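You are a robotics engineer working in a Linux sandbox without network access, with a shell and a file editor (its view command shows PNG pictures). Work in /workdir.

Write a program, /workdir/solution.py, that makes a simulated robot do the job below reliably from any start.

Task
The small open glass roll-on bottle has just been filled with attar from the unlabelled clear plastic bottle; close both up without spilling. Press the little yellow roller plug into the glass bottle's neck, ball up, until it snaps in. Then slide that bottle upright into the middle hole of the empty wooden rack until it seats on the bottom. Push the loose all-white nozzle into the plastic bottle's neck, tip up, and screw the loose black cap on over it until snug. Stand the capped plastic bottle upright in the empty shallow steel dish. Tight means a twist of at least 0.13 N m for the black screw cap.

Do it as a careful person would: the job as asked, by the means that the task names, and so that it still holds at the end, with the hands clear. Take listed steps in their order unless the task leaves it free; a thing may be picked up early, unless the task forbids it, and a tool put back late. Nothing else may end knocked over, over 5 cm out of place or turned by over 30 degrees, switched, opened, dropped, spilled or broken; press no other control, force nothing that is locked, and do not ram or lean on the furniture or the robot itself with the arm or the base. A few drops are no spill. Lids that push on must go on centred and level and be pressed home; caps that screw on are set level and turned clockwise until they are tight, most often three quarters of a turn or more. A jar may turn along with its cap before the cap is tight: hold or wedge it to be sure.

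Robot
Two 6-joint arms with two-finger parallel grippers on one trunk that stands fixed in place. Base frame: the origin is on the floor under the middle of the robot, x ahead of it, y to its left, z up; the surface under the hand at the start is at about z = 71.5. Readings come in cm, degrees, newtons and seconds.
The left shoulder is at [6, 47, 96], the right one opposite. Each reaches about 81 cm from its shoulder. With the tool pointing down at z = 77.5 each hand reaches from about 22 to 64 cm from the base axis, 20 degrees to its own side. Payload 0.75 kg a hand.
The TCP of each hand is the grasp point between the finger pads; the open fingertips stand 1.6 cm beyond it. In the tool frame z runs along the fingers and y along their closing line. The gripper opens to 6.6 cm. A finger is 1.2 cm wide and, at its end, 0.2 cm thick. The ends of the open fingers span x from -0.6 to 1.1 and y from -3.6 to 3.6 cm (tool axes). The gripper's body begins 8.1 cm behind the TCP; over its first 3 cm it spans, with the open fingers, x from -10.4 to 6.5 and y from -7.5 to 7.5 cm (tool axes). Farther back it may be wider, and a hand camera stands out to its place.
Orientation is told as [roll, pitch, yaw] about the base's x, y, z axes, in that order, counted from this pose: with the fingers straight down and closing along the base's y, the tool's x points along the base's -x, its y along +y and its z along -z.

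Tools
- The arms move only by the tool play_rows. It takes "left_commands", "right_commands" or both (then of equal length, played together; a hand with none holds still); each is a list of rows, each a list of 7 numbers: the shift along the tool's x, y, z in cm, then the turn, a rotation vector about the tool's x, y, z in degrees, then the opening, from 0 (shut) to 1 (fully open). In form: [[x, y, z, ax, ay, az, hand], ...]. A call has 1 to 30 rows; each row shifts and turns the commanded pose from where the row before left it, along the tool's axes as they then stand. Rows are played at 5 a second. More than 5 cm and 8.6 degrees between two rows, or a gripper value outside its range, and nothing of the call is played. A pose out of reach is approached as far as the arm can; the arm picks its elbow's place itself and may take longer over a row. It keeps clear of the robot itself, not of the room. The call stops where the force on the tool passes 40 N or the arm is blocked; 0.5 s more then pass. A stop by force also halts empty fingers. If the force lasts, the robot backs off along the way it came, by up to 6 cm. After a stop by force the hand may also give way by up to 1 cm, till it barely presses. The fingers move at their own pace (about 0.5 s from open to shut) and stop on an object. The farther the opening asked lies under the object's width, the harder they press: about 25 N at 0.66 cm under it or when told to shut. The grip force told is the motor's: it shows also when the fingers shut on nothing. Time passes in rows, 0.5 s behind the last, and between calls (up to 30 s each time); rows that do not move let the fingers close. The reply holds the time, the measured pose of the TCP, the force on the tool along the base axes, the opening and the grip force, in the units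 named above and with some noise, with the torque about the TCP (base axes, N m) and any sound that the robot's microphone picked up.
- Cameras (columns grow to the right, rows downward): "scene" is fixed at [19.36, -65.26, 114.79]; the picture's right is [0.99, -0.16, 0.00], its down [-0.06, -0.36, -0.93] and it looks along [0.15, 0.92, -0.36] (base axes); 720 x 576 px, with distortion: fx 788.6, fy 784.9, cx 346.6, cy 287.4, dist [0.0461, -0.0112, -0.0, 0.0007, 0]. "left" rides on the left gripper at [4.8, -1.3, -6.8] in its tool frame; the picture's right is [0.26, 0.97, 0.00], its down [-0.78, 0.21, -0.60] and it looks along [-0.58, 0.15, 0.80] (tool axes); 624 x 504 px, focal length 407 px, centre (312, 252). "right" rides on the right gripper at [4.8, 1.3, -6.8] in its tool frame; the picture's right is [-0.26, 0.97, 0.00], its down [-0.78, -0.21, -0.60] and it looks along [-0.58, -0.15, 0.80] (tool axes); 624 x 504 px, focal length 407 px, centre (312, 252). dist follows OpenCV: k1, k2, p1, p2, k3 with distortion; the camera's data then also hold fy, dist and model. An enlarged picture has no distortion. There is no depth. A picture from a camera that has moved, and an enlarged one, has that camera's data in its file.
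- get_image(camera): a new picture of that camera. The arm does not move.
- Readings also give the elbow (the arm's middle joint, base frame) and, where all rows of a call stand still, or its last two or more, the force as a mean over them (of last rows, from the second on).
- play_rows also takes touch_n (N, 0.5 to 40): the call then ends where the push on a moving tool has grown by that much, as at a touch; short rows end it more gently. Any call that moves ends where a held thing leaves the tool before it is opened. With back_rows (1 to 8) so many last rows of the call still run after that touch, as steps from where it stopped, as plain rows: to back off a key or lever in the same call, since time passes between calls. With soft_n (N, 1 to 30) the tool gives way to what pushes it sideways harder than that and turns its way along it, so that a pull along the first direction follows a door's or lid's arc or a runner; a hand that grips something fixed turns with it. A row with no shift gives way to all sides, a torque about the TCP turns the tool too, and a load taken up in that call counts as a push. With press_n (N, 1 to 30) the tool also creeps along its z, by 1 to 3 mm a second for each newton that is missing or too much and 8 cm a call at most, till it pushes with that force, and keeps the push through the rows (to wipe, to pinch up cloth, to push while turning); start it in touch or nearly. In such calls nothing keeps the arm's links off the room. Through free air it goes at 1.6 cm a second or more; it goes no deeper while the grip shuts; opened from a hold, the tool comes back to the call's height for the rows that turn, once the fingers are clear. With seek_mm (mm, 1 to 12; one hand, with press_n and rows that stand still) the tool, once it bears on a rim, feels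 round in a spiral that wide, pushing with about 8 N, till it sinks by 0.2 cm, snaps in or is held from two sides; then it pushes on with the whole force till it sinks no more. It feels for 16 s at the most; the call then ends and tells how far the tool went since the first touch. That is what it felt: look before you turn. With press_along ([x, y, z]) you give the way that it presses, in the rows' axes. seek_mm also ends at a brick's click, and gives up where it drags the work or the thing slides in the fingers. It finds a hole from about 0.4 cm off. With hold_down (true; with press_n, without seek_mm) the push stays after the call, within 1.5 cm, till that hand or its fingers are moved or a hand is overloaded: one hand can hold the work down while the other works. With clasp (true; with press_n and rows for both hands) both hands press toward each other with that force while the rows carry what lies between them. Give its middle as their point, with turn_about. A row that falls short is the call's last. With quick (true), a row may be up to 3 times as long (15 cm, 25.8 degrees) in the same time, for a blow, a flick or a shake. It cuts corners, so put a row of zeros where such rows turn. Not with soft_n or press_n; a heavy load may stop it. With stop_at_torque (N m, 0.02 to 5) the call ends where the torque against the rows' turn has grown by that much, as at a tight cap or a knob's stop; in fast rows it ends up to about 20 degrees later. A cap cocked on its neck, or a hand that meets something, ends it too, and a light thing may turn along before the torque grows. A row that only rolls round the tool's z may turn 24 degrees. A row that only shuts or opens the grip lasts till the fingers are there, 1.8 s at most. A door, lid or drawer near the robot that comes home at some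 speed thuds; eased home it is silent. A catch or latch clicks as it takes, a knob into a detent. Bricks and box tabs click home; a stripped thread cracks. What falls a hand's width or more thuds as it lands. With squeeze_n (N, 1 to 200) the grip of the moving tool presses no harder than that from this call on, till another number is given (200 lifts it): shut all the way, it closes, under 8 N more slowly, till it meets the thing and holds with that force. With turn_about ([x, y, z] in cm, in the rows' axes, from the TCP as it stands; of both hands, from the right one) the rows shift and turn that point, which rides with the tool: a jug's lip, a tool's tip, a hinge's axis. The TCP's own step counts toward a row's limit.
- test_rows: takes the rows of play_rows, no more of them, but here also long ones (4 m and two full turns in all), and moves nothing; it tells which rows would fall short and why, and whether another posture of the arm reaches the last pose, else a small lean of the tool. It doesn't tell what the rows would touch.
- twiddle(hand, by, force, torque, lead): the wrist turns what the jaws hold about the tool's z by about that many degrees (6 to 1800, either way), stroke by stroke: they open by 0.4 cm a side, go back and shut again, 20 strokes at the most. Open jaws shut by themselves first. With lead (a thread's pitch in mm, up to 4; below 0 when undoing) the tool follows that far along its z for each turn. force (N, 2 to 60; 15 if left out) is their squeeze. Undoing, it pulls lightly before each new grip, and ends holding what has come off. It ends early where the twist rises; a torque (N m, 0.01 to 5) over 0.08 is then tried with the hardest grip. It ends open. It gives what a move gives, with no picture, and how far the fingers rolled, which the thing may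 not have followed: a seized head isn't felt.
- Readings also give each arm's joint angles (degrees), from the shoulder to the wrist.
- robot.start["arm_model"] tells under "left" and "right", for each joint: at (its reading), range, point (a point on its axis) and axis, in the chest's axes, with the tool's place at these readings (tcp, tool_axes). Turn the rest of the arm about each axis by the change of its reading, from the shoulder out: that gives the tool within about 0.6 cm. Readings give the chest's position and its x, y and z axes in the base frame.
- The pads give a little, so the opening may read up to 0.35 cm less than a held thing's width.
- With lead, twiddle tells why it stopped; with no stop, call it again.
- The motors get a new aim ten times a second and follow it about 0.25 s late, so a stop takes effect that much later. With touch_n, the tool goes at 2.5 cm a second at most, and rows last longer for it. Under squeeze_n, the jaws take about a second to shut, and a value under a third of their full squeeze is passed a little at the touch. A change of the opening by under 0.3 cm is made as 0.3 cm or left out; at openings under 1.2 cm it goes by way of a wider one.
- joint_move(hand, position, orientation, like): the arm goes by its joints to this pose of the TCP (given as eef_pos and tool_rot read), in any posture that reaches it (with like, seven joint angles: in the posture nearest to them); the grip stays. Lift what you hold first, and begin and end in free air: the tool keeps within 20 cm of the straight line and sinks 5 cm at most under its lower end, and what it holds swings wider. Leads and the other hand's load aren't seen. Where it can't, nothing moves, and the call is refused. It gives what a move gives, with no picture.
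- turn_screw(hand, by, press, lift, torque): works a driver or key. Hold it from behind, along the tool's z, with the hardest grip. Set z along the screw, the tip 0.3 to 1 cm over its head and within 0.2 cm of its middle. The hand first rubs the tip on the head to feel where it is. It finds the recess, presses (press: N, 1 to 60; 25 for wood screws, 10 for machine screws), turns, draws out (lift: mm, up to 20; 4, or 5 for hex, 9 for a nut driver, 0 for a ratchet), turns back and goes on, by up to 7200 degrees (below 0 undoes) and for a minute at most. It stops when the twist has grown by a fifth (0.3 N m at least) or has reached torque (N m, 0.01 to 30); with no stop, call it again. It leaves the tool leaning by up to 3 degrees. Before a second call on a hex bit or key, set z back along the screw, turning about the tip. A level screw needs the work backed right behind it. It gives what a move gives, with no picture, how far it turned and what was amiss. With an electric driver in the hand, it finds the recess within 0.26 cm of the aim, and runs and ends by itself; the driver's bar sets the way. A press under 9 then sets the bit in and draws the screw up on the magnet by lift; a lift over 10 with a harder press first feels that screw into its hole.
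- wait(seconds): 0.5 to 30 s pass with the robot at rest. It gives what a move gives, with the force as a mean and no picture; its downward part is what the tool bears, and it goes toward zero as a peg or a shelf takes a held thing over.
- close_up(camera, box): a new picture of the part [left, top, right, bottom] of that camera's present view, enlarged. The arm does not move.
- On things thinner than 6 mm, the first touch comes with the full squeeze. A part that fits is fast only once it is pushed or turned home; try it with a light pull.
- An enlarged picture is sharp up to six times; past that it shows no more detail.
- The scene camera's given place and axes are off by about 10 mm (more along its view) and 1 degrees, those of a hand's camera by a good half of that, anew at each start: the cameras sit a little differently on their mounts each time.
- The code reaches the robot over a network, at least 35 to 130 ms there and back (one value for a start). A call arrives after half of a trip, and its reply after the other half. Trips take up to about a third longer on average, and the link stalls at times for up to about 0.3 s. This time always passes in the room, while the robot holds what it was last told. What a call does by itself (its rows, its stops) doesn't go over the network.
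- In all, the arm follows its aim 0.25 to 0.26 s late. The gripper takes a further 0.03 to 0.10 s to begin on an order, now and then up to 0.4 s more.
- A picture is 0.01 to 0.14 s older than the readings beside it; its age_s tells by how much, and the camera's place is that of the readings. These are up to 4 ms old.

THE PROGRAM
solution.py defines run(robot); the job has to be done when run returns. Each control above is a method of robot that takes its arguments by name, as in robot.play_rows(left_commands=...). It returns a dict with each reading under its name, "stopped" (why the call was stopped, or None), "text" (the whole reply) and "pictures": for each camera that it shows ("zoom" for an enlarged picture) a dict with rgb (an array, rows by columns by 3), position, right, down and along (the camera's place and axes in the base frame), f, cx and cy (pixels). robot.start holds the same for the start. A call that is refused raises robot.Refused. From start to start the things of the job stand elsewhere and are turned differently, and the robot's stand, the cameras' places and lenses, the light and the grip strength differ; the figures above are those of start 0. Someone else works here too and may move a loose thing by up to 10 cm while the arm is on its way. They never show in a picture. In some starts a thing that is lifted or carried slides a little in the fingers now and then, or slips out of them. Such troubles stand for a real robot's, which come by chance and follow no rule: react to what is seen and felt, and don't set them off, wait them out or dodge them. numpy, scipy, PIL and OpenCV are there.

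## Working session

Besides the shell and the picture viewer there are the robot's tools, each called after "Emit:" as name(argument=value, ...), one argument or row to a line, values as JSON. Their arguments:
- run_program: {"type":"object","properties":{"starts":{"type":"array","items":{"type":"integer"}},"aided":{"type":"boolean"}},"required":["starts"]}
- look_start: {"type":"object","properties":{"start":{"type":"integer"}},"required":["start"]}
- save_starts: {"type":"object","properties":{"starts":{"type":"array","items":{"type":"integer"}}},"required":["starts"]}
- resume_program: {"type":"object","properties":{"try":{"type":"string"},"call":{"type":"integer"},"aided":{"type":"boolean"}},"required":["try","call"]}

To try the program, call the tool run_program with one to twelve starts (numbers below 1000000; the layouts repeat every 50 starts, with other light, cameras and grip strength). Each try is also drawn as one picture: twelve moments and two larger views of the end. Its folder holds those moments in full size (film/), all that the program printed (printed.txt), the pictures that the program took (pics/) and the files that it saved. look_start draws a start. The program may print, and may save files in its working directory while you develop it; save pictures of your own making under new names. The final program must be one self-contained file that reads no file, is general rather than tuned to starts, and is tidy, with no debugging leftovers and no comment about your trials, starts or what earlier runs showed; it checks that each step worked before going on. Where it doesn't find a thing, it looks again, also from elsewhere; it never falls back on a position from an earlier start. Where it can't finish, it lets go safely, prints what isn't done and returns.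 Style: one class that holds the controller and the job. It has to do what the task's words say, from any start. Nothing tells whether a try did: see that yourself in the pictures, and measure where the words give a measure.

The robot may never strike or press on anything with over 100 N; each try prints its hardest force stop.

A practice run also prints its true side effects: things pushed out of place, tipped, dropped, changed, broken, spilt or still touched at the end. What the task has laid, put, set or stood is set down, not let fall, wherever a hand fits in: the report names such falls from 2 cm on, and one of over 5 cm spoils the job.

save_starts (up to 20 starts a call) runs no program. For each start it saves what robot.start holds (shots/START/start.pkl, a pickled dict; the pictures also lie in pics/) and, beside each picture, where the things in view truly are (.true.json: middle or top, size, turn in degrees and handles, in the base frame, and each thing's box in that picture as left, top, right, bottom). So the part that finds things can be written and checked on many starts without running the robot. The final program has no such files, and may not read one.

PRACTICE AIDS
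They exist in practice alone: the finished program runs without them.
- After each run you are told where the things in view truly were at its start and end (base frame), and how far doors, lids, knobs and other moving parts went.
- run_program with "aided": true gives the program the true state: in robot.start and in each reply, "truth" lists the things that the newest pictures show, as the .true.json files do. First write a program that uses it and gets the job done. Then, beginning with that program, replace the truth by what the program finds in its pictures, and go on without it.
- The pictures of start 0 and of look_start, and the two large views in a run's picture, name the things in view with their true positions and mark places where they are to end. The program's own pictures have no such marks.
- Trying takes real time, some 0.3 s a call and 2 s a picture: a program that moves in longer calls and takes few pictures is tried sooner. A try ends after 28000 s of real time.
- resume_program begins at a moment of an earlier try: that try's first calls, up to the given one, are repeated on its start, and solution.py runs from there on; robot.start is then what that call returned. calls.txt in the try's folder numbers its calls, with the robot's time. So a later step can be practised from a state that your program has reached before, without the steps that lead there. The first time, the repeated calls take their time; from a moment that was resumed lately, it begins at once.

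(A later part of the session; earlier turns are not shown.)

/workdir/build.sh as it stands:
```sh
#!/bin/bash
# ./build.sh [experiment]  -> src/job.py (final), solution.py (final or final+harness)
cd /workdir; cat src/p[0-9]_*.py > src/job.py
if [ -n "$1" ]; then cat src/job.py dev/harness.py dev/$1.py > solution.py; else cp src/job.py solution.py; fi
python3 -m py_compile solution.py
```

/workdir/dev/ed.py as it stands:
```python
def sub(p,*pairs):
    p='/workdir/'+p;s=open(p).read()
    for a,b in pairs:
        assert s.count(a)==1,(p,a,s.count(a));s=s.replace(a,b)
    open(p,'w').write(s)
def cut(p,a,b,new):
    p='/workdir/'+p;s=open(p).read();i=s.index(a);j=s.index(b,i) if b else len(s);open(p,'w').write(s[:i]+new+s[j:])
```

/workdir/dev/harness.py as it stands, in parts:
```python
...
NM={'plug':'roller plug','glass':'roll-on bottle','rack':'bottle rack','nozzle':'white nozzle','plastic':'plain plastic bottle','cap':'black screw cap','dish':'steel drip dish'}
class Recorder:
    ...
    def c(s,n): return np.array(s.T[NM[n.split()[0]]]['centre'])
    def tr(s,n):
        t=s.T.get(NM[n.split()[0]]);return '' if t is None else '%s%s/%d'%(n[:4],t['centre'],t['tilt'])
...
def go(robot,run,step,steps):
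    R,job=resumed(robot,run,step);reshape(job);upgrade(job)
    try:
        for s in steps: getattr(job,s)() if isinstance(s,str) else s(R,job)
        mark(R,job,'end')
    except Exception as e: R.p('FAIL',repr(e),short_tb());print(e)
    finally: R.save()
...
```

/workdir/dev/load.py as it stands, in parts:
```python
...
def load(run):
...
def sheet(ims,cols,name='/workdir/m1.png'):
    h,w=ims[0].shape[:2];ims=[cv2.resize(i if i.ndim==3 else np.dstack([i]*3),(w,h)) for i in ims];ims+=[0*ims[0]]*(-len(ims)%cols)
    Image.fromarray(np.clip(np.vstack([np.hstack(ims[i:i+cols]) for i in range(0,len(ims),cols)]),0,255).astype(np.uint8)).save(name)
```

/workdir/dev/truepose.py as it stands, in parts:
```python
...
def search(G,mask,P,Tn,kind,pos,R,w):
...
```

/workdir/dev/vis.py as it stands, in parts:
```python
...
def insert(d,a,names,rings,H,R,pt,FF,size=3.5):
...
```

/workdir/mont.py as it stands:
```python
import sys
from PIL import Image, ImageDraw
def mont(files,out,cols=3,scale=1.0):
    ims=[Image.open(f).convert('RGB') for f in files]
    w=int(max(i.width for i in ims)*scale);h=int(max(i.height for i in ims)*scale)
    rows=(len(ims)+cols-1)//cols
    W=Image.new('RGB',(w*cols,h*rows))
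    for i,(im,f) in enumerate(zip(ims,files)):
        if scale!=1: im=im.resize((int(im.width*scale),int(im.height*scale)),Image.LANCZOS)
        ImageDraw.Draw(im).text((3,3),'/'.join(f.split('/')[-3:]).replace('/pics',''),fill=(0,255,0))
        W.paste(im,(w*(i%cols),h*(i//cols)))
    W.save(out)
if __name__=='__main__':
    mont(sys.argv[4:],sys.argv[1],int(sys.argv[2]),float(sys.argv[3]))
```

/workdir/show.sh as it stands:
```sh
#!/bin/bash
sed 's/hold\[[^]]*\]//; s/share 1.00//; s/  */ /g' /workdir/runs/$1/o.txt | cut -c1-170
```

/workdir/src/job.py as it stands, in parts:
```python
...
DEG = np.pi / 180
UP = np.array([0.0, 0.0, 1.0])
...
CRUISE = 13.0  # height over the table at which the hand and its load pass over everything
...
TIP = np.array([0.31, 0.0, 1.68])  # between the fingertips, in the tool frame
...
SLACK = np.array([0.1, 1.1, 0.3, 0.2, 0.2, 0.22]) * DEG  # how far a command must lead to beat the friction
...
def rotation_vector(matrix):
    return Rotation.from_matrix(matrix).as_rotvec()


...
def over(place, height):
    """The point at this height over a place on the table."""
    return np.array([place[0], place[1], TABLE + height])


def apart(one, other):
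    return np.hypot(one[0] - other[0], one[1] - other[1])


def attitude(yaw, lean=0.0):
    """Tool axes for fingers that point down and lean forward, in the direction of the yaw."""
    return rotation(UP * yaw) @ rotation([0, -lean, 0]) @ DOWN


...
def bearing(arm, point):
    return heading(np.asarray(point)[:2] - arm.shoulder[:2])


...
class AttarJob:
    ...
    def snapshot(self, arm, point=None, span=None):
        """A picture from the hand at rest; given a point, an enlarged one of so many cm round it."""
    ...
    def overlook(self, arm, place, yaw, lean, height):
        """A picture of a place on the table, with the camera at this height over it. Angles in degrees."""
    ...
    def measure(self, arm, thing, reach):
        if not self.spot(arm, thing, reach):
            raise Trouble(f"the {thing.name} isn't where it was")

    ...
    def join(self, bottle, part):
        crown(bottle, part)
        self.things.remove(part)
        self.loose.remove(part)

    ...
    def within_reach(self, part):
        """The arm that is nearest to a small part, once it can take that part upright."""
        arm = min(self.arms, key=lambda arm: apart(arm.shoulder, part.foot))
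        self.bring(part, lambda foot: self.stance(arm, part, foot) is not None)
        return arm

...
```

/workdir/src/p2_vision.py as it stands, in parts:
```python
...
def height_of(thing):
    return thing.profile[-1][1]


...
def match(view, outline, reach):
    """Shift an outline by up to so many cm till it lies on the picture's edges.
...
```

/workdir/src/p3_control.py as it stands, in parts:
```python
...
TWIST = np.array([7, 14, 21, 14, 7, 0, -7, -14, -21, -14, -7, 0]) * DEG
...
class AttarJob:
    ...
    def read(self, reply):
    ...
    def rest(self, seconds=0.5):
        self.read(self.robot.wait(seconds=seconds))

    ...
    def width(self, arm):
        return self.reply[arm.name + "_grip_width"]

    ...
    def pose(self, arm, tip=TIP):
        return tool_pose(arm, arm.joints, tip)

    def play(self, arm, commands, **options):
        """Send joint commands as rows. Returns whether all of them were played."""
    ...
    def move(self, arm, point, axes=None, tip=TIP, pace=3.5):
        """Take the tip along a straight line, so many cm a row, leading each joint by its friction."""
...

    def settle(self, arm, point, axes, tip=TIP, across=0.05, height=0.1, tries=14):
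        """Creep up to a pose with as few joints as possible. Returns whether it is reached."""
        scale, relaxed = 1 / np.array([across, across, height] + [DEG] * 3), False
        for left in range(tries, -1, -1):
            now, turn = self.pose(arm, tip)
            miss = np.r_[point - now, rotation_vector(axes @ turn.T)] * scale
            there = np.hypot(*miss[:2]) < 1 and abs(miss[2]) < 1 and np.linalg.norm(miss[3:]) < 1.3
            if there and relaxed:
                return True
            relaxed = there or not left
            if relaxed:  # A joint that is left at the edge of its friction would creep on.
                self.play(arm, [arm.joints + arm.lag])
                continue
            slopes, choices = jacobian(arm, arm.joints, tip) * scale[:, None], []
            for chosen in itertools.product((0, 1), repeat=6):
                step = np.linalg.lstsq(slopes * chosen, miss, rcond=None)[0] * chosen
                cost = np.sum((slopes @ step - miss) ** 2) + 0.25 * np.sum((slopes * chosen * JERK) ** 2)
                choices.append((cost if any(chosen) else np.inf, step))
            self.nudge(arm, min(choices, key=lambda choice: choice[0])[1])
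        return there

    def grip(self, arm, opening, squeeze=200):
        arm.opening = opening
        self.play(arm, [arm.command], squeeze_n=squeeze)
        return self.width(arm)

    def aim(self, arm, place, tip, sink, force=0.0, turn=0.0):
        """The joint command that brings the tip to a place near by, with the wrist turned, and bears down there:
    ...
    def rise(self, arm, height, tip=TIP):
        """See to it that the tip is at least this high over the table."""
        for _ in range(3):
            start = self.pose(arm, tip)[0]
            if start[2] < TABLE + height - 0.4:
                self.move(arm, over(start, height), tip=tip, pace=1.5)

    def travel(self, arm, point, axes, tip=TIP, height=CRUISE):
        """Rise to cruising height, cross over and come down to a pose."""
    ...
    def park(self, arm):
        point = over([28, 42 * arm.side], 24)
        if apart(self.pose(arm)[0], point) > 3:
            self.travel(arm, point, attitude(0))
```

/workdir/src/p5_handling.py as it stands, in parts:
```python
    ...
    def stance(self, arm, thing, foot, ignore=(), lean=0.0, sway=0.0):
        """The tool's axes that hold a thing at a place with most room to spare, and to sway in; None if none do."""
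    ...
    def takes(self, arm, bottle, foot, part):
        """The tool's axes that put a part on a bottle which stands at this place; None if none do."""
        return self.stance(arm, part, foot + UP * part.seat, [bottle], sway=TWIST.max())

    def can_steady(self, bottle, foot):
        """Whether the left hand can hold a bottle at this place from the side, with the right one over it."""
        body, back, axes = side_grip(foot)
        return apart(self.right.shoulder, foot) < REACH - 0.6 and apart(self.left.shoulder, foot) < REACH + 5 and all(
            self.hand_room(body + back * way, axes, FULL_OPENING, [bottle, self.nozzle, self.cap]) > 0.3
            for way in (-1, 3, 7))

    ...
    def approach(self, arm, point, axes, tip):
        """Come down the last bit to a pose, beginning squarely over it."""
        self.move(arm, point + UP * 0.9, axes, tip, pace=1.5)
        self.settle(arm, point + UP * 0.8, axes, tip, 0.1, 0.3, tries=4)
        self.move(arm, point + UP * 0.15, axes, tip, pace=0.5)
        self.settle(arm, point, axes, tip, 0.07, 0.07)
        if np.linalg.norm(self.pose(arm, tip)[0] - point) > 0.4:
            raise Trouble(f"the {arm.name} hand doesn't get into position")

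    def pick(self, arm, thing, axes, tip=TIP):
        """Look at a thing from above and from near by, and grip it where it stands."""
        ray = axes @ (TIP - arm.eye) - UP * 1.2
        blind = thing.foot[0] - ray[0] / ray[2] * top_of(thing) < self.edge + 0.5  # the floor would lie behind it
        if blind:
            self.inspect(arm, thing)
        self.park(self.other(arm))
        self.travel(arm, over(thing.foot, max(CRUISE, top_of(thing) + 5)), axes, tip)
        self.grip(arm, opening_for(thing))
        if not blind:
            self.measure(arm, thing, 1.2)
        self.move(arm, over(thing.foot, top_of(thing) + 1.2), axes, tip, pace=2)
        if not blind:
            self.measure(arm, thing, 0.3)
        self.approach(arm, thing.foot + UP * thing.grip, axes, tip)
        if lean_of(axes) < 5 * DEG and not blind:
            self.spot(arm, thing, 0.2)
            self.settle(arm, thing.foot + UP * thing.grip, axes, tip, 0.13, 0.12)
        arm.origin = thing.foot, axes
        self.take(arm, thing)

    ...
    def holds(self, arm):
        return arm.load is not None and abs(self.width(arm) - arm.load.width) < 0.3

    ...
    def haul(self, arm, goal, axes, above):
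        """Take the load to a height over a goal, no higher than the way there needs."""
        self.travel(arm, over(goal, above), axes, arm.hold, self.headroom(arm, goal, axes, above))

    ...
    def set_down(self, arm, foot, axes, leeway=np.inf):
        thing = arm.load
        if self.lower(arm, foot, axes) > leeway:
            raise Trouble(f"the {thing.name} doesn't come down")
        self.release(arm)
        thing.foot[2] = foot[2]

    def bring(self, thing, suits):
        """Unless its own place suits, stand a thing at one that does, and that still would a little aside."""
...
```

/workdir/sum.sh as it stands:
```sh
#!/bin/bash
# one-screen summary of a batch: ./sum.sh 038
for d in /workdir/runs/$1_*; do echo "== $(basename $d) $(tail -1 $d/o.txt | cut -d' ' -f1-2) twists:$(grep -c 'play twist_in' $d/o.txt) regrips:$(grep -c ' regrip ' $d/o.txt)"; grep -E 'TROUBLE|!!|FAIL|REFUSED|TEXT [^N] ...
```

```bash
cd /workdir; cat > dev/t20.py <<'E'
import re,glob,sys,numpy as np
for f in sorted(sum((glob.glob('/workdir/runs/%s_*/o.txt'%a) for a in sys.argv[1:]),[])):
    L=open(f).read().split('\n');out=[];take=None;last=None;cur=None
    for i,l in enumerate(L):
        m=re.match(r'#(\d+) t(\d+) +(.*)',l)
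        if not m: continue
        n,t,s=int(m[1]),int(m[2]),m[3]
        if s.startswith('/take'): take=t;cur=None
        if s.startswith('measure'): last=t
        if s.startswith('/settle'): st=(t,s.split()[1])
        if s.startswith('play twist_in'):
            nm=re.search(r'\] (\w{4})\[',s);nm=nm[1] if nm else '?'
            if 'twist_in' not in L[i-1]: cur=[nm,'%d+%d%s'%(last-take,st[0]-max(last,take),st[1][0]),0];out.append(cur)
            cur[2]+=1
    print(f[-18:-6],' '.join('%s:%s/%d'%tuple(c) for c in out))
E
python3 dev/t20.py 039 041; ./show.sh 041_start224 | grep -A14 '^#16[0-9].*settle' | tail -14 | cut -c1-130; ./show.sh 041_start208 | grep -E '^#(11[0-9]|12[0-1]|20[0-9]) ' | cut -c1-130
```

```text
039_start200 hold:10+3T/1 hold:9+8T/1 hold:12+15F/2
039_start203 
039_start208 hold:8+14T/2
039_start209 hold:10+9T/2 hold:9+13T/3 hold:37+14F/2 hold:11+7T/3 hold:32+5T/2
039_start214 hold:8+8T/1 hold:10+4T/3 hold:11+14F/3
039_start216 
039_start217 hold:11+5T/2 hold:9+7T/1 hold:10+8T/2
039_start228 hold:10+7T/3 hold:32+7T/3
041_start208 
041_start215 hold:8+10T/1 hold:-8+18F/3 hold:-8+40T/5 hold:8+14F/2 hold:8+14F/1 hold:11+14F/4 hold:43+6T/5
041_start216 hold:9+15F/1 hold:8+15F/1
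041_start218 hold:7+15F/3 hold:37+2T/3 hold:54+15F/3 hold:-9+14T/3 hold:10+8T/2 hold:11+16F/6
041_start224 hold:10+7T/1 hold:-9+12T/2 hold:10+9T/3 hold:34+6T/2 hold:12+9T/5
041_start226 hold:8+5T/2 hold:-20+13T/5 hold:8+3T/1 hold:11+12T/3
041_start228 hold:10+13T/3 hold:38+14F/3 hold:-17+19F/3 hold:9+3T/3 hold:11+16F/3
041_start232 hold:9+13T/1 hold:-4+19F/3 hold:9+13T/2 hold:11+4T/1
#170 t212 TEXT stopped in row 4 (left hand): the held thing left the tool; the commanded pose is now the measured one 
#170 t212 play twist_in [29.92 -1.72 77.85] plug[30.4, -1.4, 78.2]/0 w0.00 F[0.0, 1.2, 1.2] Mz0.03
#170 t212 regrip left glass bottle 0.00 5.93
#171 t213 play let_go [29.93 -1.84 78.01] plug[30.4, -1.4, 78.2]/0 w0.00 F[-4.1, 5.9, -5.7] Mz-0.02
#173 t215 play roll [30.01 -1.94 79.13] w2.90 F[0.7, -1.3, -5.2] Mz0.02
#175 t216 measure plug [30.03 -1.78 77.43] moved [0.1 0.09 0. ] fit 0.84 plug[30.4, -1.4, 78.2]/0
#178 t219 play settle [29.85 -1.52 78.42] w2.90 F[1.5, -1.9, -5.3] Mz0.05
#183 t223 play settle [29.88 -1.58 78.57] w2.90 F[-0.6, 1.8, -2.4] Mz0.01
#183 t223 /settle True [29.88 -1.58 78.57] w2.90 F[-0.6, 1.8, -2.4] Mz0.01
#185 t225 /take [30.01 -1.8 77.43] plug[30.4, -1.3, 78.2]/2 w0.85 F[0.6, -1.3, -0.3] Mz-0.00
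#186 t227 play press_in [29.98 -1.75 77.4 ] plug[30.4, -1.3, 78.2]/2 w0.85 F[-6.1, 13.0, 10.6] Mz0.04
#187 t228 TEXT None heard: snap
#187 t228 play press_in [30. -1.81 77.35] plug[30.4, -1.3, 78.1]/3 w0.85 F[1.6, -3.0, 15.5] Mz-0.02
#188 t229 play let_go [30.06 -1.72 77.32] plug[30.4, -1.2, 78.1]/2 w0.85 F[-0.9, 0.8, 0.8] Mz0.02
#111 t131 play settle [47.77 10.84 72.65] w2.90 F[-9.5, 8.2, -0.8] Mz0.09
#111 t131 /settle True [47.77 10.84 72.65] w2.90 F[-9.5, 8.2, -0.8] Mz0.09
#113 t133 /take [47.82 10.89 71.5 ] plug[48.2, 11.1, 72.3]/1 w0.86 F[2.3, -1.3, 0.8] Mz-0.01
#113 t133 enter left glass bottle yaw-53/lean0 0.30
#113 t133 haul left [36.5 6.96 71.5 ] yaw-53/lean0 9.10
#118 t140 measure glass bottle [35.16 8.7 71.5 ] moved [-0. -0.01 0. ] fit 0.61 glas[35.5, 8.8, 74.8]/0
#119 t142 TEXT stopped in row 2 (left hand): the held thing left the tool; the commanded pose is now the measured one 
#119 t142 TROUBLE plug_glass the left hand was stopped on its way move:648 < enter:1044 < press_in:1073 < plug_glass:1139
#119 t142 clear_hands
#120 t142 play let_go [36.02 7.14 79.5 ] plug[37.2, 7.5, 72.2]/143 w0.00 F[2.6, -3.3, -5.9] Mz0.07
#201 t244 calibrate 0.12 [12, 27] [ 0.04 0. -0.01] [ 0.02 -0.01 -0.01] max sigma [1.2, 0.6]
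#201 t244 stock dish [-0.73 -0.04] plug [-0.31 -0.16] nozz [-0.45 0.1 ] cap [-0.61 0.13]
#201 t244 calibrate 0.44 [47, 51] [ 0.09 0.03 -0. ] [-0.01 -0.03 -0.01] max sigma [1.2, 0.6]
#201 t244 calibrate 0.52 [47, 52] [ 0.08 0.03 -0.01] [-0. -0.03 -0. ] max sigma [1.2, 0.7]
#201 t244 stock dish [-0.53 -0.2 ] plug [-0.2 -0.2] nozz [-0.36 -0.15] cap [-0.5 -0.14] plas [-0.47 -0.05] glas [-0.38 -0.09]
#201 t244 plug_glass
#201 t244 pick left plug yaw173/lean15
#206 t258 measure plug [36.51 7.46 71.5 ] moved [-0.49 0.16 0. ] fit 0.22 plug[37.2, 7.5, 72.2]/143
#206 t258 TROUBLE plug_glass the plug isn't where it was measure:824 < pick:934 < bring:1017 < within_reach:1133 < plug_glass:1137
#206 t258 clear_hands
#206 t258 survey
```

```bash
cd /workdir; python3 - <<'E'
import sys;sys.path.insert(0,'dev')
from ed import *
cut('src/p3_control.py','    def settle(','            slopes, choices','''    def settle(self, arm, point, axes, tip=TIP, across=0.05, height=0.1, tries=14, relax=False):
        """Creep up to a pose with as few joints as possible. Relaxed, no joint is left at the edge of its friction,
        where it would creep on."""
        scale, relaxed = 1 / np.array([across, across, height] + [1.5 * DEG] * 3), False
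        for left in range(tries, -1, -1):
            now, turn = self.pose(arm, tip)
            miss = np.r_[point - now, rotation_vector(axes @ turn.T)] * scale
            there = np.hypot(*miss[:2]) < 1 and abs(miss[2]) < 1 and np.linalg.norm(miss[3:]) < 1
            if there and (relaxed or not relax) or not (left or relax):
                return
            relaxed = there or not left
            if relaxed:
                self.play(arm, [arm.joints + arm.lag])
                continue
''')
sub('src/p3_control.py',('        return there\n',''))
sub('src/p5_handling.py',('self.settle(arm, point, axes, tip, 0.07, 0.07)','self.settle(arm, point, axes, tip, 0.09, 0.08, relax=True)'),
('axes, tip, 0.13, 0.12)','axes, tip, 0.13, 0.12, relax=True)'))
E
cat > dev/x_c.py <<'E'
def trial(part,bottle,depth,n):
  def f(R,job):
    P,B=getattr(job,part),getattr(job,bottle);out=open('e.txt','a')
    arm=job.within_reach(P)
    job.bring(B,lambda foot:(B is job.glass or job.can_steady(B,foot)) and job.takes(arm,B,foot,P) is not None)
    axes=job.takes(arm,B,B.foot,P);job.pick(arm,P,job.stance(arm,P,P.foot))
    level,aside=height_of(B),(1.0+P.profile[0][0])*axes[:,0]
    job.haul(arm,B.foot-2.2*axes[:,0],axes,level+2.5);job.measure(arm,B,1.2)
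    for k in range(n):
      for name,tol,tries,rad in (('A',.05,10,0),('B',0,0,.15),('C',.1,4,.15),('D',.1,4,.28),('E',.1,4,0)):
        job.move(arm,over(B.foot,level+1.0)-aside,axes,arm.hold,pace=1);job.measure(arm,B,0.5);t0=R.t;c0=R.c(bottle)
        mouth=over(B.foot,B.rim)
        job.move(arm,over(B.foot,level+.9),axes,arm.hold,pace=1);job.move(arm,mouth+UP*.55,axes,arm.hold,pace=.5)
        if tries: job.settle(arm,mouth+UP*.3,axes,arm.hold,tol,.13 if name=='A' else .25,tries=tries)
        else: job.play(arm,[job.aim(arm,mouth+UP*.3,arm.hold,0)]*2)
        e=P.foot-mouth;t1=R.t;lowest,stalls,calls,ok,tilt=mouth[2],0,0,False,0
        while stalls<3:
            ph=np.arange(12)*np.pi/3+calls;r=rad*np.clip(np.arange(12)/3,0,1)*(np.arange(12)<11)
            job.play(arm,[job.aim(arm,np.r_[mouth[:2]+q*np.array([np.cos(p),np.sin(p)]),lowest],arm.hold,0.35,turn=turn) for turn,p,q in zip(TWIST,ph,r)]);calls+=1
            h=P.foot[2];tilt=max(tilt,R.T[NM[bottle]]['tilt'])
            if not job.holds(arm): print('lost',file=out);return
            if h<mouth[2]-depth: ok=True;break
            lowest,stalls=min(lowest,h),stalls+1 if h>lowest-.12 else 0
        job.rise(arm,level+1.2,arm.hold)
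        print(part,name,'e%.2f'%np.hypot(*e[:2]),'t%.0f'%(t1-t0),'calls',calls,'OK' if ok else 'FAIL','tilt',tilt,'moved %.1f'%np.linalg.norm(R.c(bottle)-c0),file=out,flush=True)
    job.haul(arm,*arm.origin,1.2);job.set_down(arm,*arm.origin)
  return f
def run(robot): go(robot,RUN,'plug_glass',[trial('plug','glass',.3,6),trial('nozzle','plastic',.3,6)])
RUN='039_start200'
E
./build.sh x_c; for r in 039_start200 039_start214 039_start217; do grep -m1 plug_glass runs/$r/o.txt; done
```

```text
#78 t99 plug_glass
#78 t97 plug_glass
#78 t96 plug_glass
```

Emit:
resume_program(
  try="039_start200",
  call=78,
  aided=true,
)

```text
start 200: the program ran to its end; ended at 360 s after 180 calls; force stops 0; side effects: vial/roller is still touched; picture: runs/042_start200/film.png
truly, at the start (base frame, cm): roller plug middle [43.0, 11.0, 72.3], turned -90.0 degrees; roll-on bottle middle [44.4, 16.1, 74.8], turned 35.0 degrees; third rack hole top [53.0, 11.0, 72.3], turned -90.0 degrees; plain plastic bottle middle [30.7, 6.2, 76.1], turned 74.0 degrees; steel drip dish middle [49.5, -6.0, 72.4], turned -90.0 degrees; white nozzle middle [38.0, 15.0, 72.6], turned -90.0 degrees; felt pen middle [56.4, 26.1, 71.9], turned 8.0 degrees; bottle rack middle [53.0, 11.0, 73.0], turned -90.0 degrees; syringe plunger middle [63.4, 25.4, 72.4], slid to -0.0 (shut 0.0, open 5.8); syringe middle [63.5, 27.2, 72.4], turned -96.0 degrees; black screw cap middle [38.0, -11.0, 72.8], turned -90.0 degrees; gold cap middle [55.0, 50.2, 73.0], turned -90.0 degrees; gold cap middle [57.5, 51.0, 73.0], turned -90.0 degrees; gold cap middle [56.0, 53.1, 73.0], turned -90.0 degrees; gold cap middle [60.0, 50.2, 73.0], turned -90.0 degrees; steel cap dish middle [57.5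, 51.0, 72.3], turned -90.0 degrees
truly, at the end (base frame, cm): roller plug middle [45.0, 15.9, 80.1], turned 156.0 degrees; roll-on bottle middle [43.1, 17.2, 74.8], turned 11.0 degrees; third rack hole top [53.0, 11.0, 72.3], turned -90.0 degrees; plain plastic bottle middle [30.7, 6.2, 76.1], turned 74.0 degrees; steel drip dish middle [49.5, -6.0, 72.4], turned -90.0 degrees; white nozzle middle [38.0, 15.0, 72.6], turned -90.0 degrees; bottle rack middle [53.0, 11.0, 73.0], turned -90.0 degrees; felt pen middle [56.4, 26.1, 71.9], turned 8.0 degrees; syringe plunger middle [63.4, 25.4, 72.4], slid to -0.0 (shut 0.0, open 5.8); syringe middle [63.5, 27.2, 72.4], turned -96.0 degrees; tester card middle [36.0, -50.0, 71.5], turned -90.0 degrees; black screw cap middle [38.0, -11.0, 72.8], turned -90.0 degrees; tester card middle [58.0, -14.0, 71.5], turned -95.0 degrees; gold cap middle [55.0, 50.2, 73.0], turned -90.0 degrees; gold cap middle [57.5, 51.0, 73.0], turned -90.0 degrees; gold cap middle [60.0, 50.2, 73.0], turned -90.0 degrees
truly, parts that move: syringe plunger slides from 0 (shut) to 58 (open) mm: -0 at the start, -0 to -0 on the way, -0 at the end
the glass bottle isn't where it was
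```

```bash
cd /workdir; cat runs/042_start200/e.txt; ./show.sh 042_start200 | tail -12 | cut -c1-140
```

```text
plug A e0.04 t4 calls 2 OK tilt 2 moved 0.0
plug B e0.19 t3 calls 2 OK tilt 2 moved 0.0
plug C e0.10 t3 calls 2 OK tilt 1 moved 0.5
plug D e0.16 t5 calls 3 OK tilt 1 moved 0.0
plug E e0.10 t4 calls 4 FAIL tilt 1 moved 0.1
plug A e0.03 t3 calls 4 FAIL tilt 1 moved 0.1
plug B e0.03 t3 calls 4 FAIL tilt 2 moved 0.1
plug C e0.09 t4 calls 4 FAIL tilt 1 moved 0.1
plug D e0.03 t3 calls 4 FAIL tilt 1 moved 0.1
plug E e0.04 t3 calls 4 FAIL tilt 1 moved 0.1
plug A e0.05 t4 calls 2 OK tilt 2 moved 0.0
plug B e0.16 t3 calls 4 FAIL tilt 0 moved 0.1
plug C e0.05 t4 calls 4 FAIL tilt 1 moved 0.0
plug D e0.02 t3 calls 3 OK tilt 6 moved 0.9
#240 t330 /settle [44.59 16.63 78.55] plug[43.9, 16.8, 79.6]/4 w0.86 F[6.9, -5.7, -4.1] Mz-0.02
#241 t333 play f [44.41 16.59 77.87] plug[43.8, 16.7, 78.9]/4 w0.86 F[0.7, -0.5, 8.0] Mz-0.03
#242 t336 play f [44.49 16.65 77.86] plug[43.8, 16.8, 78.9]/4 w0.86 F[-6.1, 6.4, 7.5] Mz-0.00
#243 t339 play f [44.47 16.62 77.86] plug[43.8, 16.8, 78.9]/4 w0.86 F[-7.5, 6.0, 7.1] Mz-0.02
#244 t342 play f [44.52 16.62 77.85] plug[43.9, 16.8, 78.9]/4 w0.86 F[-6.2, 6.1, 5.6] Mz-0.04
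#248 t345 measure glass bottle [44.47 16.69 71.5 ] moved [-0.06 0.05 0. ] fit 0.64 glas[43.9, 16.7, 74.8]/0
#251 t348 /settle [44.48 16.67 78.52] plug[43.8, 16.8, 79.6]/3 w0.86 F[4.1, -3.6, 5.6] Mz0.04
#252 t351 play f [44.3 16.68 77.86] plug[43.7, 16.8, 78.9]/3 w0.86 F[-1.9, 2.1, 7.4] Mz-0.01
#253 t354 play f [44.53 16.74 77.86] plug[43.9, 16.9, 78.9]/3 w0.86 F[-0.5, 2.6, 9.8] Mz-0.01
#254 t357 play f [44.34 16.82 77.2 ] plug[43.7, 17.0, 78.3]/3 w0.86 F[-5.7, 3.8, 3.4] Mz-0.07
#258 t360 measure glass bottle [44.68 17.05 71.5 ] moved [0.21 0.36 0. ] fit 0.08 glas[43.1, 17.2, 74.8]/0
#258 t360 FAIL Trouble("the glass bottle isn't where it was") measure:824 < f:1391 < go:1373
```

```bash
cd /workdir; cat > dev/x_c.py <<'E'
def trial(part,bottle,depth,n):
  def f(R,job):
    P,B=getattr(job,part),getattr(job,bottle);out=open('e.txt','a');rng=np.random.default_rng(1)
    arm=job.within_reach(P)
    job.bring(B,lambda foot:(B is job.glass or job.can_steady(B,foot)) and job.takes(arm,B,foot,P) is not None)
    V=[('A',.05,10,0),('F',0,0,.15),('G',.1,4,.25)]
    for k in range(n):
      axes=job.takes(arm,B,B.foot,P);job.pick(arm,P,job.stance(arm,P,P.foot))
      level,aside=height_of(B),(1.0+P.profile[0][0])*axes[:,0]
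      job.haul(arm,B.foot-2.2*axes[:,0],axes,level+2.5);job.measure(arm,B,1.2);a=rng.uniform(0,6.3);bias=.1*np.array([np.cos(a),np.sin(a),0])
      for name,tol,tries,rad in V[k%3:]+V[:k%3]:
        job.move(arm,over(B.foot,level+1.0)-aside,axes,arm.hold,pace=1);job.measure(arm,B,0.8);t0=R.t;c0=R.c(bottle)
        mouth=over(B.foot,B.rim)+bias
        job.move(arm,over(B.foot,level+.9),axes,arm.hold,pace=1);job.move(arm,mouth+UP*.55,axes,arm.hold,pace=.5)
        if tries: job.settle(arm,mouth+UP*.3,axes,arm.hold,tol,.13 if name=='A' else .25,tries=tries)
        else: job.play(arm,[job.aim(arm,mouth+UP*.3,arm.hold,0)]*2)
        e=P.foot-mouth;t1=R.t;lowest,calls,ok,tilt=mouth[2],0,False,0
        while calls<8:
            p=calls*2.4;off=rad*(calls>0)*np.array([np.cos(p),np.sin(p)])*(lowest>mouth[2]-.25)
            job.play(arm,[job.aim(arm,np.r_[mouth[:2]+off,lowest],arm.hold,0.35,turn=turn) for turn in TWIST]);calls+=1
            h=P.foot[2];tilt=max(tilt,R.T[NM[bottle]]['tilt'])
            if not job.holds(arm): print('lost',file=out);return
            if h<mouth[2]-depth: ok=True;break
            lowest=min(lowest,h)
        pt=R.T[NM[part]]['tilt'];xy=P.foot[:2].copy()
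        for _ in range(4):
            if P.foot[2]<mouth[2]+.2: job.play(arm,[job.aim(arm,np.r_[xy,P.foot[2]+.5],arm.hold,0)+SLACK*np.eye(6)[1]*-2]*2)
        job.rise(arm,level+1.2,arm.hold)
        print(part,name,'e%.2f'%np.hypot(*e[:2]),'t%.0f'%(t1-t0),'calls',calls,'OK' if ok else 'FAIL','tilt',tilt,pt,'moved %.1f'%np.linalg.norm(R.c(bottle)-c0),file=out,flush=True)
      job.haul(arm,*arm.origin,1.2);job.set_down(arm,*arm.origin)
  return f
def run(robot): go(robot,RUN,'plug_glass',[trial('plug','glass',.3,7),trial('nozzle','plastic',.3,5)])
RUN='039_start200'
E
./build.sh x_c
```

```text
(no output)
```

Emit:
resume_program(
  try="039_start200",
  call=78,
  aided=true,
)

```text
start 200: the program ran to its end; ended at 588 s after 411 calls; force stops 0; side effects: vial/roller is still touched; picture: runs/043_start200/film.png
truly, at the start (base frame, cm): roller plug middle [43.0, 11.0, 72.3], turned -90.0 degrees; roll-on bottle middle [44.4, 16.1, 74.8], turned 35.0 degrees; third rack hole top [53.0, 11.0, 72.3], turned -90.0 degrees; plain plastic bottle middle [30.7, 6.2, 76.1], turned 74.0 degrees; steel drip dish middle [49.5, -6.0, 72.4], turned -90.0 degrees; white nozzle middle [38.0, 15.0, 72.6], turned -90.0 degrees; felt pen middle [56.4, 26.1, 71.9], turned 8.0 degrees; bottle rack middle [53.0, 11.0, 73.0], turned -90.0 degrees; syringe plunger middle [63.4, 25.4, 72.4], slid to -0.0 (shut 0.0, open 5.8); syringe middle [63.5, 27.2, 72.4], turned -96.0 degrees; black screw cap middle [38.0, -11.0, 72.8], turned -90.0 degrees; gold cap middle [55.0, 50.2, 73.0], turned -90.0 degrees; gold cap middle [57.5, 51.0, 73.0], turned -90.0 degrees; gold cap middle [56.0, 53.1, 73.0], turned -90.0 degrees; gold cap middle [60.0,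 50.2, 73.0], turned -90.0 degrees; steel cap dish middle [57.5, 51.0, 72.3], turned -90.0 degrees
truly, at the end (base frame, cm): roller plug middle [44.6, 17.5, 79.9], turned -82.0 degrees; roll-on bottle middle [42.5, 19.0, 74.8], turned -59.0 degrees; third rack hole top [53.0, 11.0, 72.3], turned -90.0 degrees; plain plastic bottle middle [30.7, 6.2, 76.1], turned 74.0 degrees; steel drip dish middle [49.5, -6.0, 72.4], turned -90.0 degrees; white nozzle middle [38.0, 15.0, 72.6], turned -90.0 degrees; bottle rack middle [53.0, 11.0, 73.0], turned -90.0 degrees; felt pen middle [56.4, 26.1, 71.9], turned 8.0 degrees; syringe plunger middle [63.4, 25.4, 72.4], slid to -0.0 (shut 0.0, open 5.8); syringe middle [63.5, 27.2, 72.4], turned -96.0 degrees; tester card middle [36.0, -50.0, 71.5], turned -90.0 degrees; black screw cap middle [38.0, -11.0, 72.8], turned -90.0 degrees; tester card middle [58.0, -14.0, 71.5], turned -95.0 degrees; gold cap middle [55.0, 50.2, 73.0], turned -90.0 degrees; gold cap middle [57.5, 51.0, 73.0], turned -90.0 degrees; gold cap middle [60.0, 50.2, 73.0], turned -90.0 degrees
truly, parts that move: syringe plunger slides from 0 (shut) to 58 (open) mm: -0 at the start, -0 to -0 on the way, -0 at the end; kitchen scale tare button slides from 0 (shut) to 2 (open) mm: -0 at the start, -0 to -0 on the way, -0 at the end
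the glass bottle isn't where it was
```

```bash
cd /workdir; cat runs/043_start200/e.txt | sort -k1,2 -s; ./sum.sh 043 4
```

```text
plug A e0.04 t3 calls 3 OK tilt 1 2 moved 0.3
plug A e0.03 t5 calls 1 OK tilt 2 1 moved 0.0
plug A e0.03 t4 calls 2 OK tilt 1 4 moved 0.0
plug A e0.07 t10 calls 4 OK tilt 5 3 moved 0.5
plug A e0.11 t10 calls 2 OK tilt 2 2 moved 0.0
plug F e0.03 t3 calls 2 OK tilt 4 2 moved 0.1
plug F e0.03 t3 calls 1 OK tilt 1 1 moved 0.0
plug F e0.07 t3 calls 4 OK tilt 0 1 moved 0.4
plug F e0.04 t3 calls 2 OK tilt 4 5 moved 0.0
plug F e0.21 t3 calls 1 OK tilt 2 1 moved 0.1
plug G e0.02 t2 calls 2 OK tilt 4 3 moved 0.0
plug G e0.04 t3 calls 2 OK tilt 0 2 moved 0.4
plug G e0.03 t4 calls 1 OK tilt 1 1 moved 0.0
plug G e0.09 t4 calls 3 OK tilt 3 6 moved 0.4
plug G e0.02 t3 calls 2 OK tilt 3 2 moved 0.4
plug G e0.07 t3 calls 1 OK tilt 2 3 moved 1.1
== 043_start200 #489 t588 twists:0 regrips:0
#489 t588 FAIL Trouble("the glass bottle isn't where it was") measure:824 < f:1392 < go:1373
```

```bash
cd /workdir; cat > dev/t21.py <<'E'
import re,glob,sys,numpy as np,collections
M={'plug':(78.1,78.9),'nozz':(80.65,81.75),'cap':(80.84,82.14),'glas':(74.6,77.9)};H=collections.defaultdict(list)
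for f in sorted(sum((glob.glob('/workdir/runs/%s_*/o.txt'%a) for a in sys.argv[1:]),[])):
    for l in open(f):
        m=re.search(r'play twist_in \[\s*(\S+)\s+(\S+)\s+(\S+?)\s*\] hold\[.*?\] (\w+)\[(.*?)\]/(\d+) w(\S+)',l)
        if m and float(m[7])>.2: H[m[4],round(float(m[5].split(',')[2])-M[m[4]][1],1)].append(float(m[3])-M[m[4]][0])
for k in sorted(H): print(k,len(H[k]),'%.2f %.2f %.2f'%(min(H[k]),np.median(H[k]),max(H[k])))
E
python3 dev/t21.py 038 039 041
```

```text
('cap', -0.9) 1 -0.91 -0.91 -0.91
('cap', -0.8) 6 -1.09 -0.91 -0.83
('cap', -0.7) 3 -0.86 -0.83 -0.79
('cap', -0.6) 3 -0.77 -0.75 -0.75
('cap', -0.5) 4 -0.63 -0.57 -0.53
('cap', -0.4) 1 -0.58 -0.58 -0.58
('cap', -0.3) 4 -0.46 -0.41 -0.40
('cap', -0.2) 10 -0.47 -0.29 -0.27
('cap', -0.1) 7 -0.30 -0.24 -0.21
('cap', 0.1) 10 -0.06 0.01 0.06
('glas', -1.4) 1 -1.43 -1.43 -1.43
('glas', -1.3) 2 -1.19 -1.18 -1.18
('glas', -1.2) 1 -1.14 -1.14 -1.14
('glas', -1.1) 1 -1.13 -1.13 -1.13
('glas', -1.0) 4 -1.03 -0.96 -0.91
('glas', -0.9) 1 -0.79 -0.79 -0.79
('glas', -0.8) 1 -0.71 -0.71 -0.71
('glas', -0.7) 2 -0.77 -0.72 -0.67
('glas', -0.6) 2 -0.55 -0.51 -0.47
('glas', -0.5) 3 -0.56 -0.51 -0.42
('glas', -0.3) 2 -0.31 -0.25 -0.19
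('glas', -0.2) 1 -0.24 -0.24 -0.24
('glas', -0.1) 3 0.02 0.03 0.04
('nozz', -1.0) 1 -1.03 -1.03 -1.03
('nozz', -0.8) 1 -0.77 -0.77 -0.77
('nozz', -0.7) 3 -0.69 -0.56 -0.55
('nozz', -0.5) 5 -0.48 -0.44 -0.39
('nozz', -0.3) 5 -0.37 -0.35 -0.34
('nozz', -0.2) 5 -0.21 -0.20 -0.13
('nozz', -0.0) 15 -0.03 0.01 0.21
('plug', -0.6) 3 -0.74 -0.58 -0.55
('plug', -0.5) 5 -0.67 -0.60 -0.46
('plug', -0.4) 6 -0.49 -0.42 -0.37
('plug', -0.3) 4 -0.47 -0.40 -0.33
('plug', -0.2) 2 -0.32 -0.27 -0.22
('plug', -0.1) 2 -0.23 -0.18 -0.13
('plug', 0.0) 26 -0.15 -0.05 0.02
```

```bash
cd /workdir; python3 - <<'E'
import pickle
for run,c in(('041_start208',125),('041_start216',175),('041_start216',400)):
    D=pickle.load(open('runs/%s/log.pkl'%run,'rb'))
    for n,kw,r in D['log'][c:]:
        t=[t for t in (r or {}).get('truth',[]) if t['name']=='roller plug']
        if t: print(t[0]);break
E
python3 mont.py m1.png 3 0.55 runs/041_start208/v206.jpg runs/041_start208/v289.jpg runs/041_start216/v271.jpg runs/041_start216/v274.jpg runs/041_start216/v115.jpg runs/041_start216/v118.jpg
```

```text
{'name': 'roller plug', 'centre': [37.2, 7.5, 72.2], 'size': [1.2, 1.2, 1.6], 'yaw': -90.0, 'tilt': 143, 'foot_top_z': [71.1, 73.3]}
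{'name': 'roller plug', 'centre': [37.1, -2.4, 72.3], 'size': [1.2, 1.2, 1.6], 'yaw': 116.0, 'tilt': 179, 'foot_top_z': [71.5, 73.1]}
{'name': 'roller plug', 'centre': [28.1, -1.6, 72.1], 'size': [1.2, 1.2, 1.6], 'yaw': -168.0, 'tilt': 80, 'foot_top_z': [71.1, 73.1]}
```

View /workdir/m1.png

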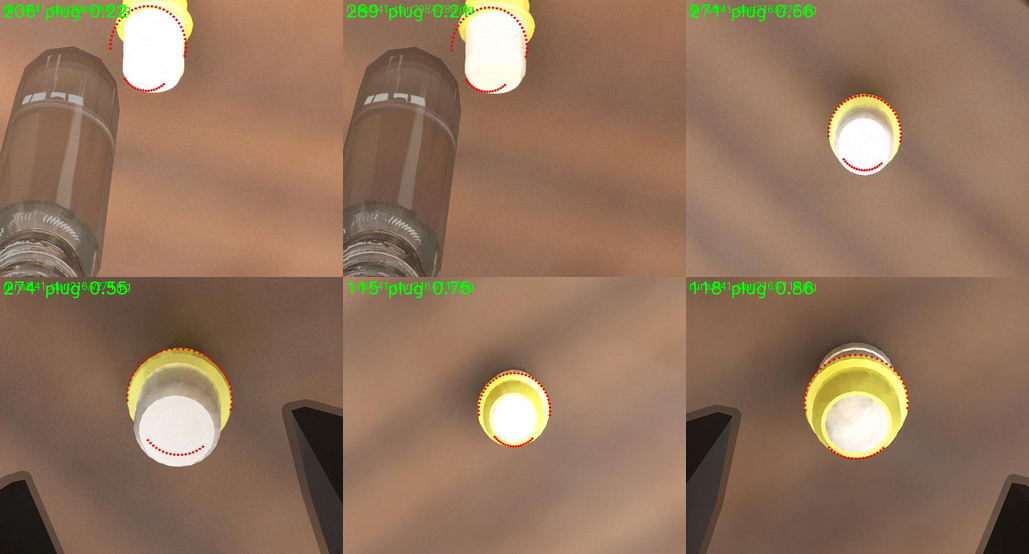

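```bash
cd /workdir; cat > dev/x_c.py <<'E'
def drops(part,n,spot):
  def f(R,job):
    P=getattr(job,part);out=open('e.txt','a');rng=np.random.default_rng(1);off=P.foot[:2]-R.c(part)[:2];arm=job.right;job.park(job.left);S=[]
    for k in range(n):
      c=R.c(part);P.foot=over(c[:2]+off,0)
      if abs(c[2]-72.4)>.8: print('gone',c,file=out);break
      A=job.stance(arm,P,P.foot)
      if A is None: print('nostance',c,file=out);break
      job.travel(arm,over(P.foot,CRUISE),A);job.grip(arm,4.2);job.move(arm,over(P.foot,3),A);job.move(arm,over(P.foot,.6),A,pace=1);job.settle(arm,over(P.foot,.45),A,TIP,.15,.15,tries=4)
      job.grip(arm,0,10);job.rest();w=job.width(arm)
      B=attitude(bearing(arm,over(spot,0))+90*DEG,[40,-38,45,-35][k%4]*DEG)
      job.move(arm,over(P.foot,4),A,pace=1);job.move(arm,over(spot,4),B,pace=1.5);job.move(arm,over(spot,[1.8,2.2,3][k%3]+.6*(part=='cap')),B,pace=1);job.grip(arm,4.2);job.rest(2)
      c=R.c(part);print(part,k,'w',w,R.tr(part),file=out,flush=True);V=[]
      for yaw in(-90,0,100):
        v=job.overlook(arm,c[:2]+off,bearing(arm,c)/DEG+yaw,0,23);z=job.snapshot(arm,np.r_[c[:2]+off,c[2]],7);V.append((v,z))
      S.append((V,R.T[NM[part]],off))
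    pickle.dump(S,open(part+'.pkl','wb'))
  return f
def run(robot): go(robot,RUN,'plug_glass',[drops('cap',7,(38,-16)),lambda R,j:j.bring(j.nozzle,lambda f:f[1]<-4 and f[0]<34 and apart(f,j.cap.foot)>8),drops('nozzle',6,(32,-8)),lambda R,j:j.bring(j.plug,lambda f:f[1]<-2),drops('plug',6,(39,-5))])
RUN='039_start200'
E
./build.sh x_c
```

```text
(no output)
```

Emit:
resume_program(
  try="039_start200",
  call=78,
  aided=true,
)

```text
start 200: the program ran to its end; ended at 766 s after 445 calls; force stops 0; side effects: none; picture: runs/044_start200/film.png
truly, at the start (base frame, cm): roller plug middle [43.0, 11.0, 72.3], turned -90.0 degrees; roll-on bottle middle [44.4, 16.1, 74.8], turned 35.0 degrees; third rack hole top [53.0, 11.0, 72.3], turned -90.0 degrees; plain plastic bottle middle [30.7, 6.2, 76.1], turned 74.0 degrees; steel drip dish middle [49.5, -6.0, 72.4], turned -90.0 degrees; white nozzle middle [38.0, 15.0, 72.6], turned -90.0 degrees; felt pen middle [56.4, 26.1, 71.9], turned 8.0 degrees; bottle rack middle [53.0, 11.0, 73.0], turned -90.0 degrees; syringe plunger middle [63.4, 25.4, 72.4], slid to -0.0 (shut 0.0, open 5.8); syringe middle [63.5, 27.2, 72.4], turned -96.0 degrees; black screw cap middle [38.0, -11.0, 72.8], turned -90.0 degrees; gold cap middle [55.0, 50.2, 73.0], turned -90.0 degrees; gold cap middle [57.5, 51.0, 73.0], turned -90.0 degrees; gold cap middle [56.0, 53.1, 73.0], turned -90.0 degrees; gold cap middle [60.0, 50.2, 73.0], turned -90.0 degrees; steel cap dish middle [57.5, 51.0, 72.3], turned -90.0 degrees
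truly, at the end (base frame, cm): roller plug middle [43.0, 11.0, 72.3], turned -90.0 degrees; roll-on bottle middle [44.4, 16.1, 74.8], turned 35.0 degrees; third rack hole top [53.0, 11.0, 72.3], turned -90.0 degrees; plain plastic bottle middle [30.7, 6.2, 76.1], turned 74.0 degrees; steel drip dish middle [49.5, -6.0, 72.4], turned -90.0 degrees; bottle rack middle [53.0, 11.0, 73.0], turned -90.0 degrees; felt pen middle [56.4, 26.1, 71.9], turned 8.0 degrees; white nozzle middle [35.9, -11.6, 72.4], turned -102.0 degrees; syringe plunger middle [63.4, 25.4, 72.4], slid to -0.0 (shut 0.0, open 5.8); tester card middle [36.0, -50.0, 71.5], turned -90.0 degrees; syringe middle [63.5, 27.2, 72.4], turned -96.0 degrees; black screw cap middle [38.4, -16.0, 72.8], turned 132.0 degrees; tester card middle [58.0, -14.0, 71.5], turned -95.0 degrees; sponge middle [61.0, -39.5, 72.8]; gold cap middle [55.0, 50.2, 73.0], turned -90.0 degrees; gold cap middle [57.5, 51.0, 73.0], turned -90.0 degrees
truly, parts that move: syringe plunger slides from 0 (shut) to 58 (open) mm: -0 at the start, -0 to -0 on the way, -0 at the end; kitchen scale tare button slides from 0 (shut) to 2 (open) mm: -0 at the start, -0 to -0 on the way, -0 at the end
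the plug isn't where it was
```

```bash
cd /workdir; cat runs/044_start200/e.txt; ./sum.sh 044 20 | grep -v MOVED; ls -la runs/044_start200/*.pkl
```

```text
cap 0 w 2.51 cap[39.5, -19.4, 72.8]/180
cap 1 w 2.5 cap[37.4, -16.1, 72.8]/180
cap 2 w 2.54 cap[36.9, -15.5, 72.8]/180
cap 3 w 2.5 cap[38.0, -16.5, 72.8]/180
cap 4 w 2.54 cap[37.6, -16.2, 72.8]/180
cap 5 w 2.52 cap[36.5, -23.7, 72.8]/89
cap 6 w 2.41 cap[38.4, -15.9, 72.8]/89
nozzle 0 w 1.87 nozz[31.2, -7.9, 72.6]/0
nozzle 1 w 1.87 nozz[33.9, -10.9, 72.5]/81
nozzle 2 w 2.21 nozz[30.1, -10.2, 72.6]/0
nozzle 3 w 1.86 nozz[33.8, -9.4, 72.5]/81
nozzle 4 w 2.21 nozz[30.5, -9.5, 72.6]/0
nozzle 5 w 1.87 nozz[35.9, -11.6, 72.4]/133
== 044_start200 #523 t766 twists:0 regrips:0
-rw-r--r-- 1 agent agent 92488401 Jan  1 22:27 runs/044_start200/cap.pkl
-rw-r--r-- 1 agent agent  5308392 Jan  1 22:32 runs/044_start200/log.pkl
-rw-r--r-- 1 agent agent 79276056 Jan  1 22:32 runs/044_start200/nozzle.pkl
```

```bash
cd /workdir; ./show.sh 044_start200 | tail -5 | cut -c1-150; cd dev; python3 - <<'E'
from load import *
C=pickle.load(open('../runs/044_start200/cap.pkl','rb'));N=pickle.load(open('../runs/044_start200/nozzle.pkl','rb'))
ims=[z.rgb[72:432,132:492] for S in (C[0],C[5],C[6],N[1],N[5]) for v,z in S[0]]+[np.array(Image.open(sorted(glob.glob('../runs/044_start200/v*.jpg'))[i]))[72:432,132:492] for i in(-1,-2,-3)]
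sheet([cv2.resize(i,(180,180),interpolation=cv2.INTER_AREA) for i in ims],6)
E
```

```text
#495 t725 TEXT None right hand out of reach, approached as far as the arm can: row 1 (row 1: the arm would meet the robot's body; short by 0.5 cm and 
#496 t726 !!MOVED nozzle [31.4 -8. 76. ] nozz[35.9, -11.6, 72.4]/133 [32.34 -8.2 75.66] [28.15 41.84 96.68]
#516 t754 pick left plug yaw61/lean20
#523 t766 measure plug [43.57 10.97 71.5 ] moved [0. 0. 0.] fit 0.00 share 0.00 plug[43.0, 11.0, 72.3]/0
#523 t766 FAIL Trouble("the plug isn't where it was") measure:824 < pick:934 < bring:1017 < <lambda>:1399 < go:1373
```

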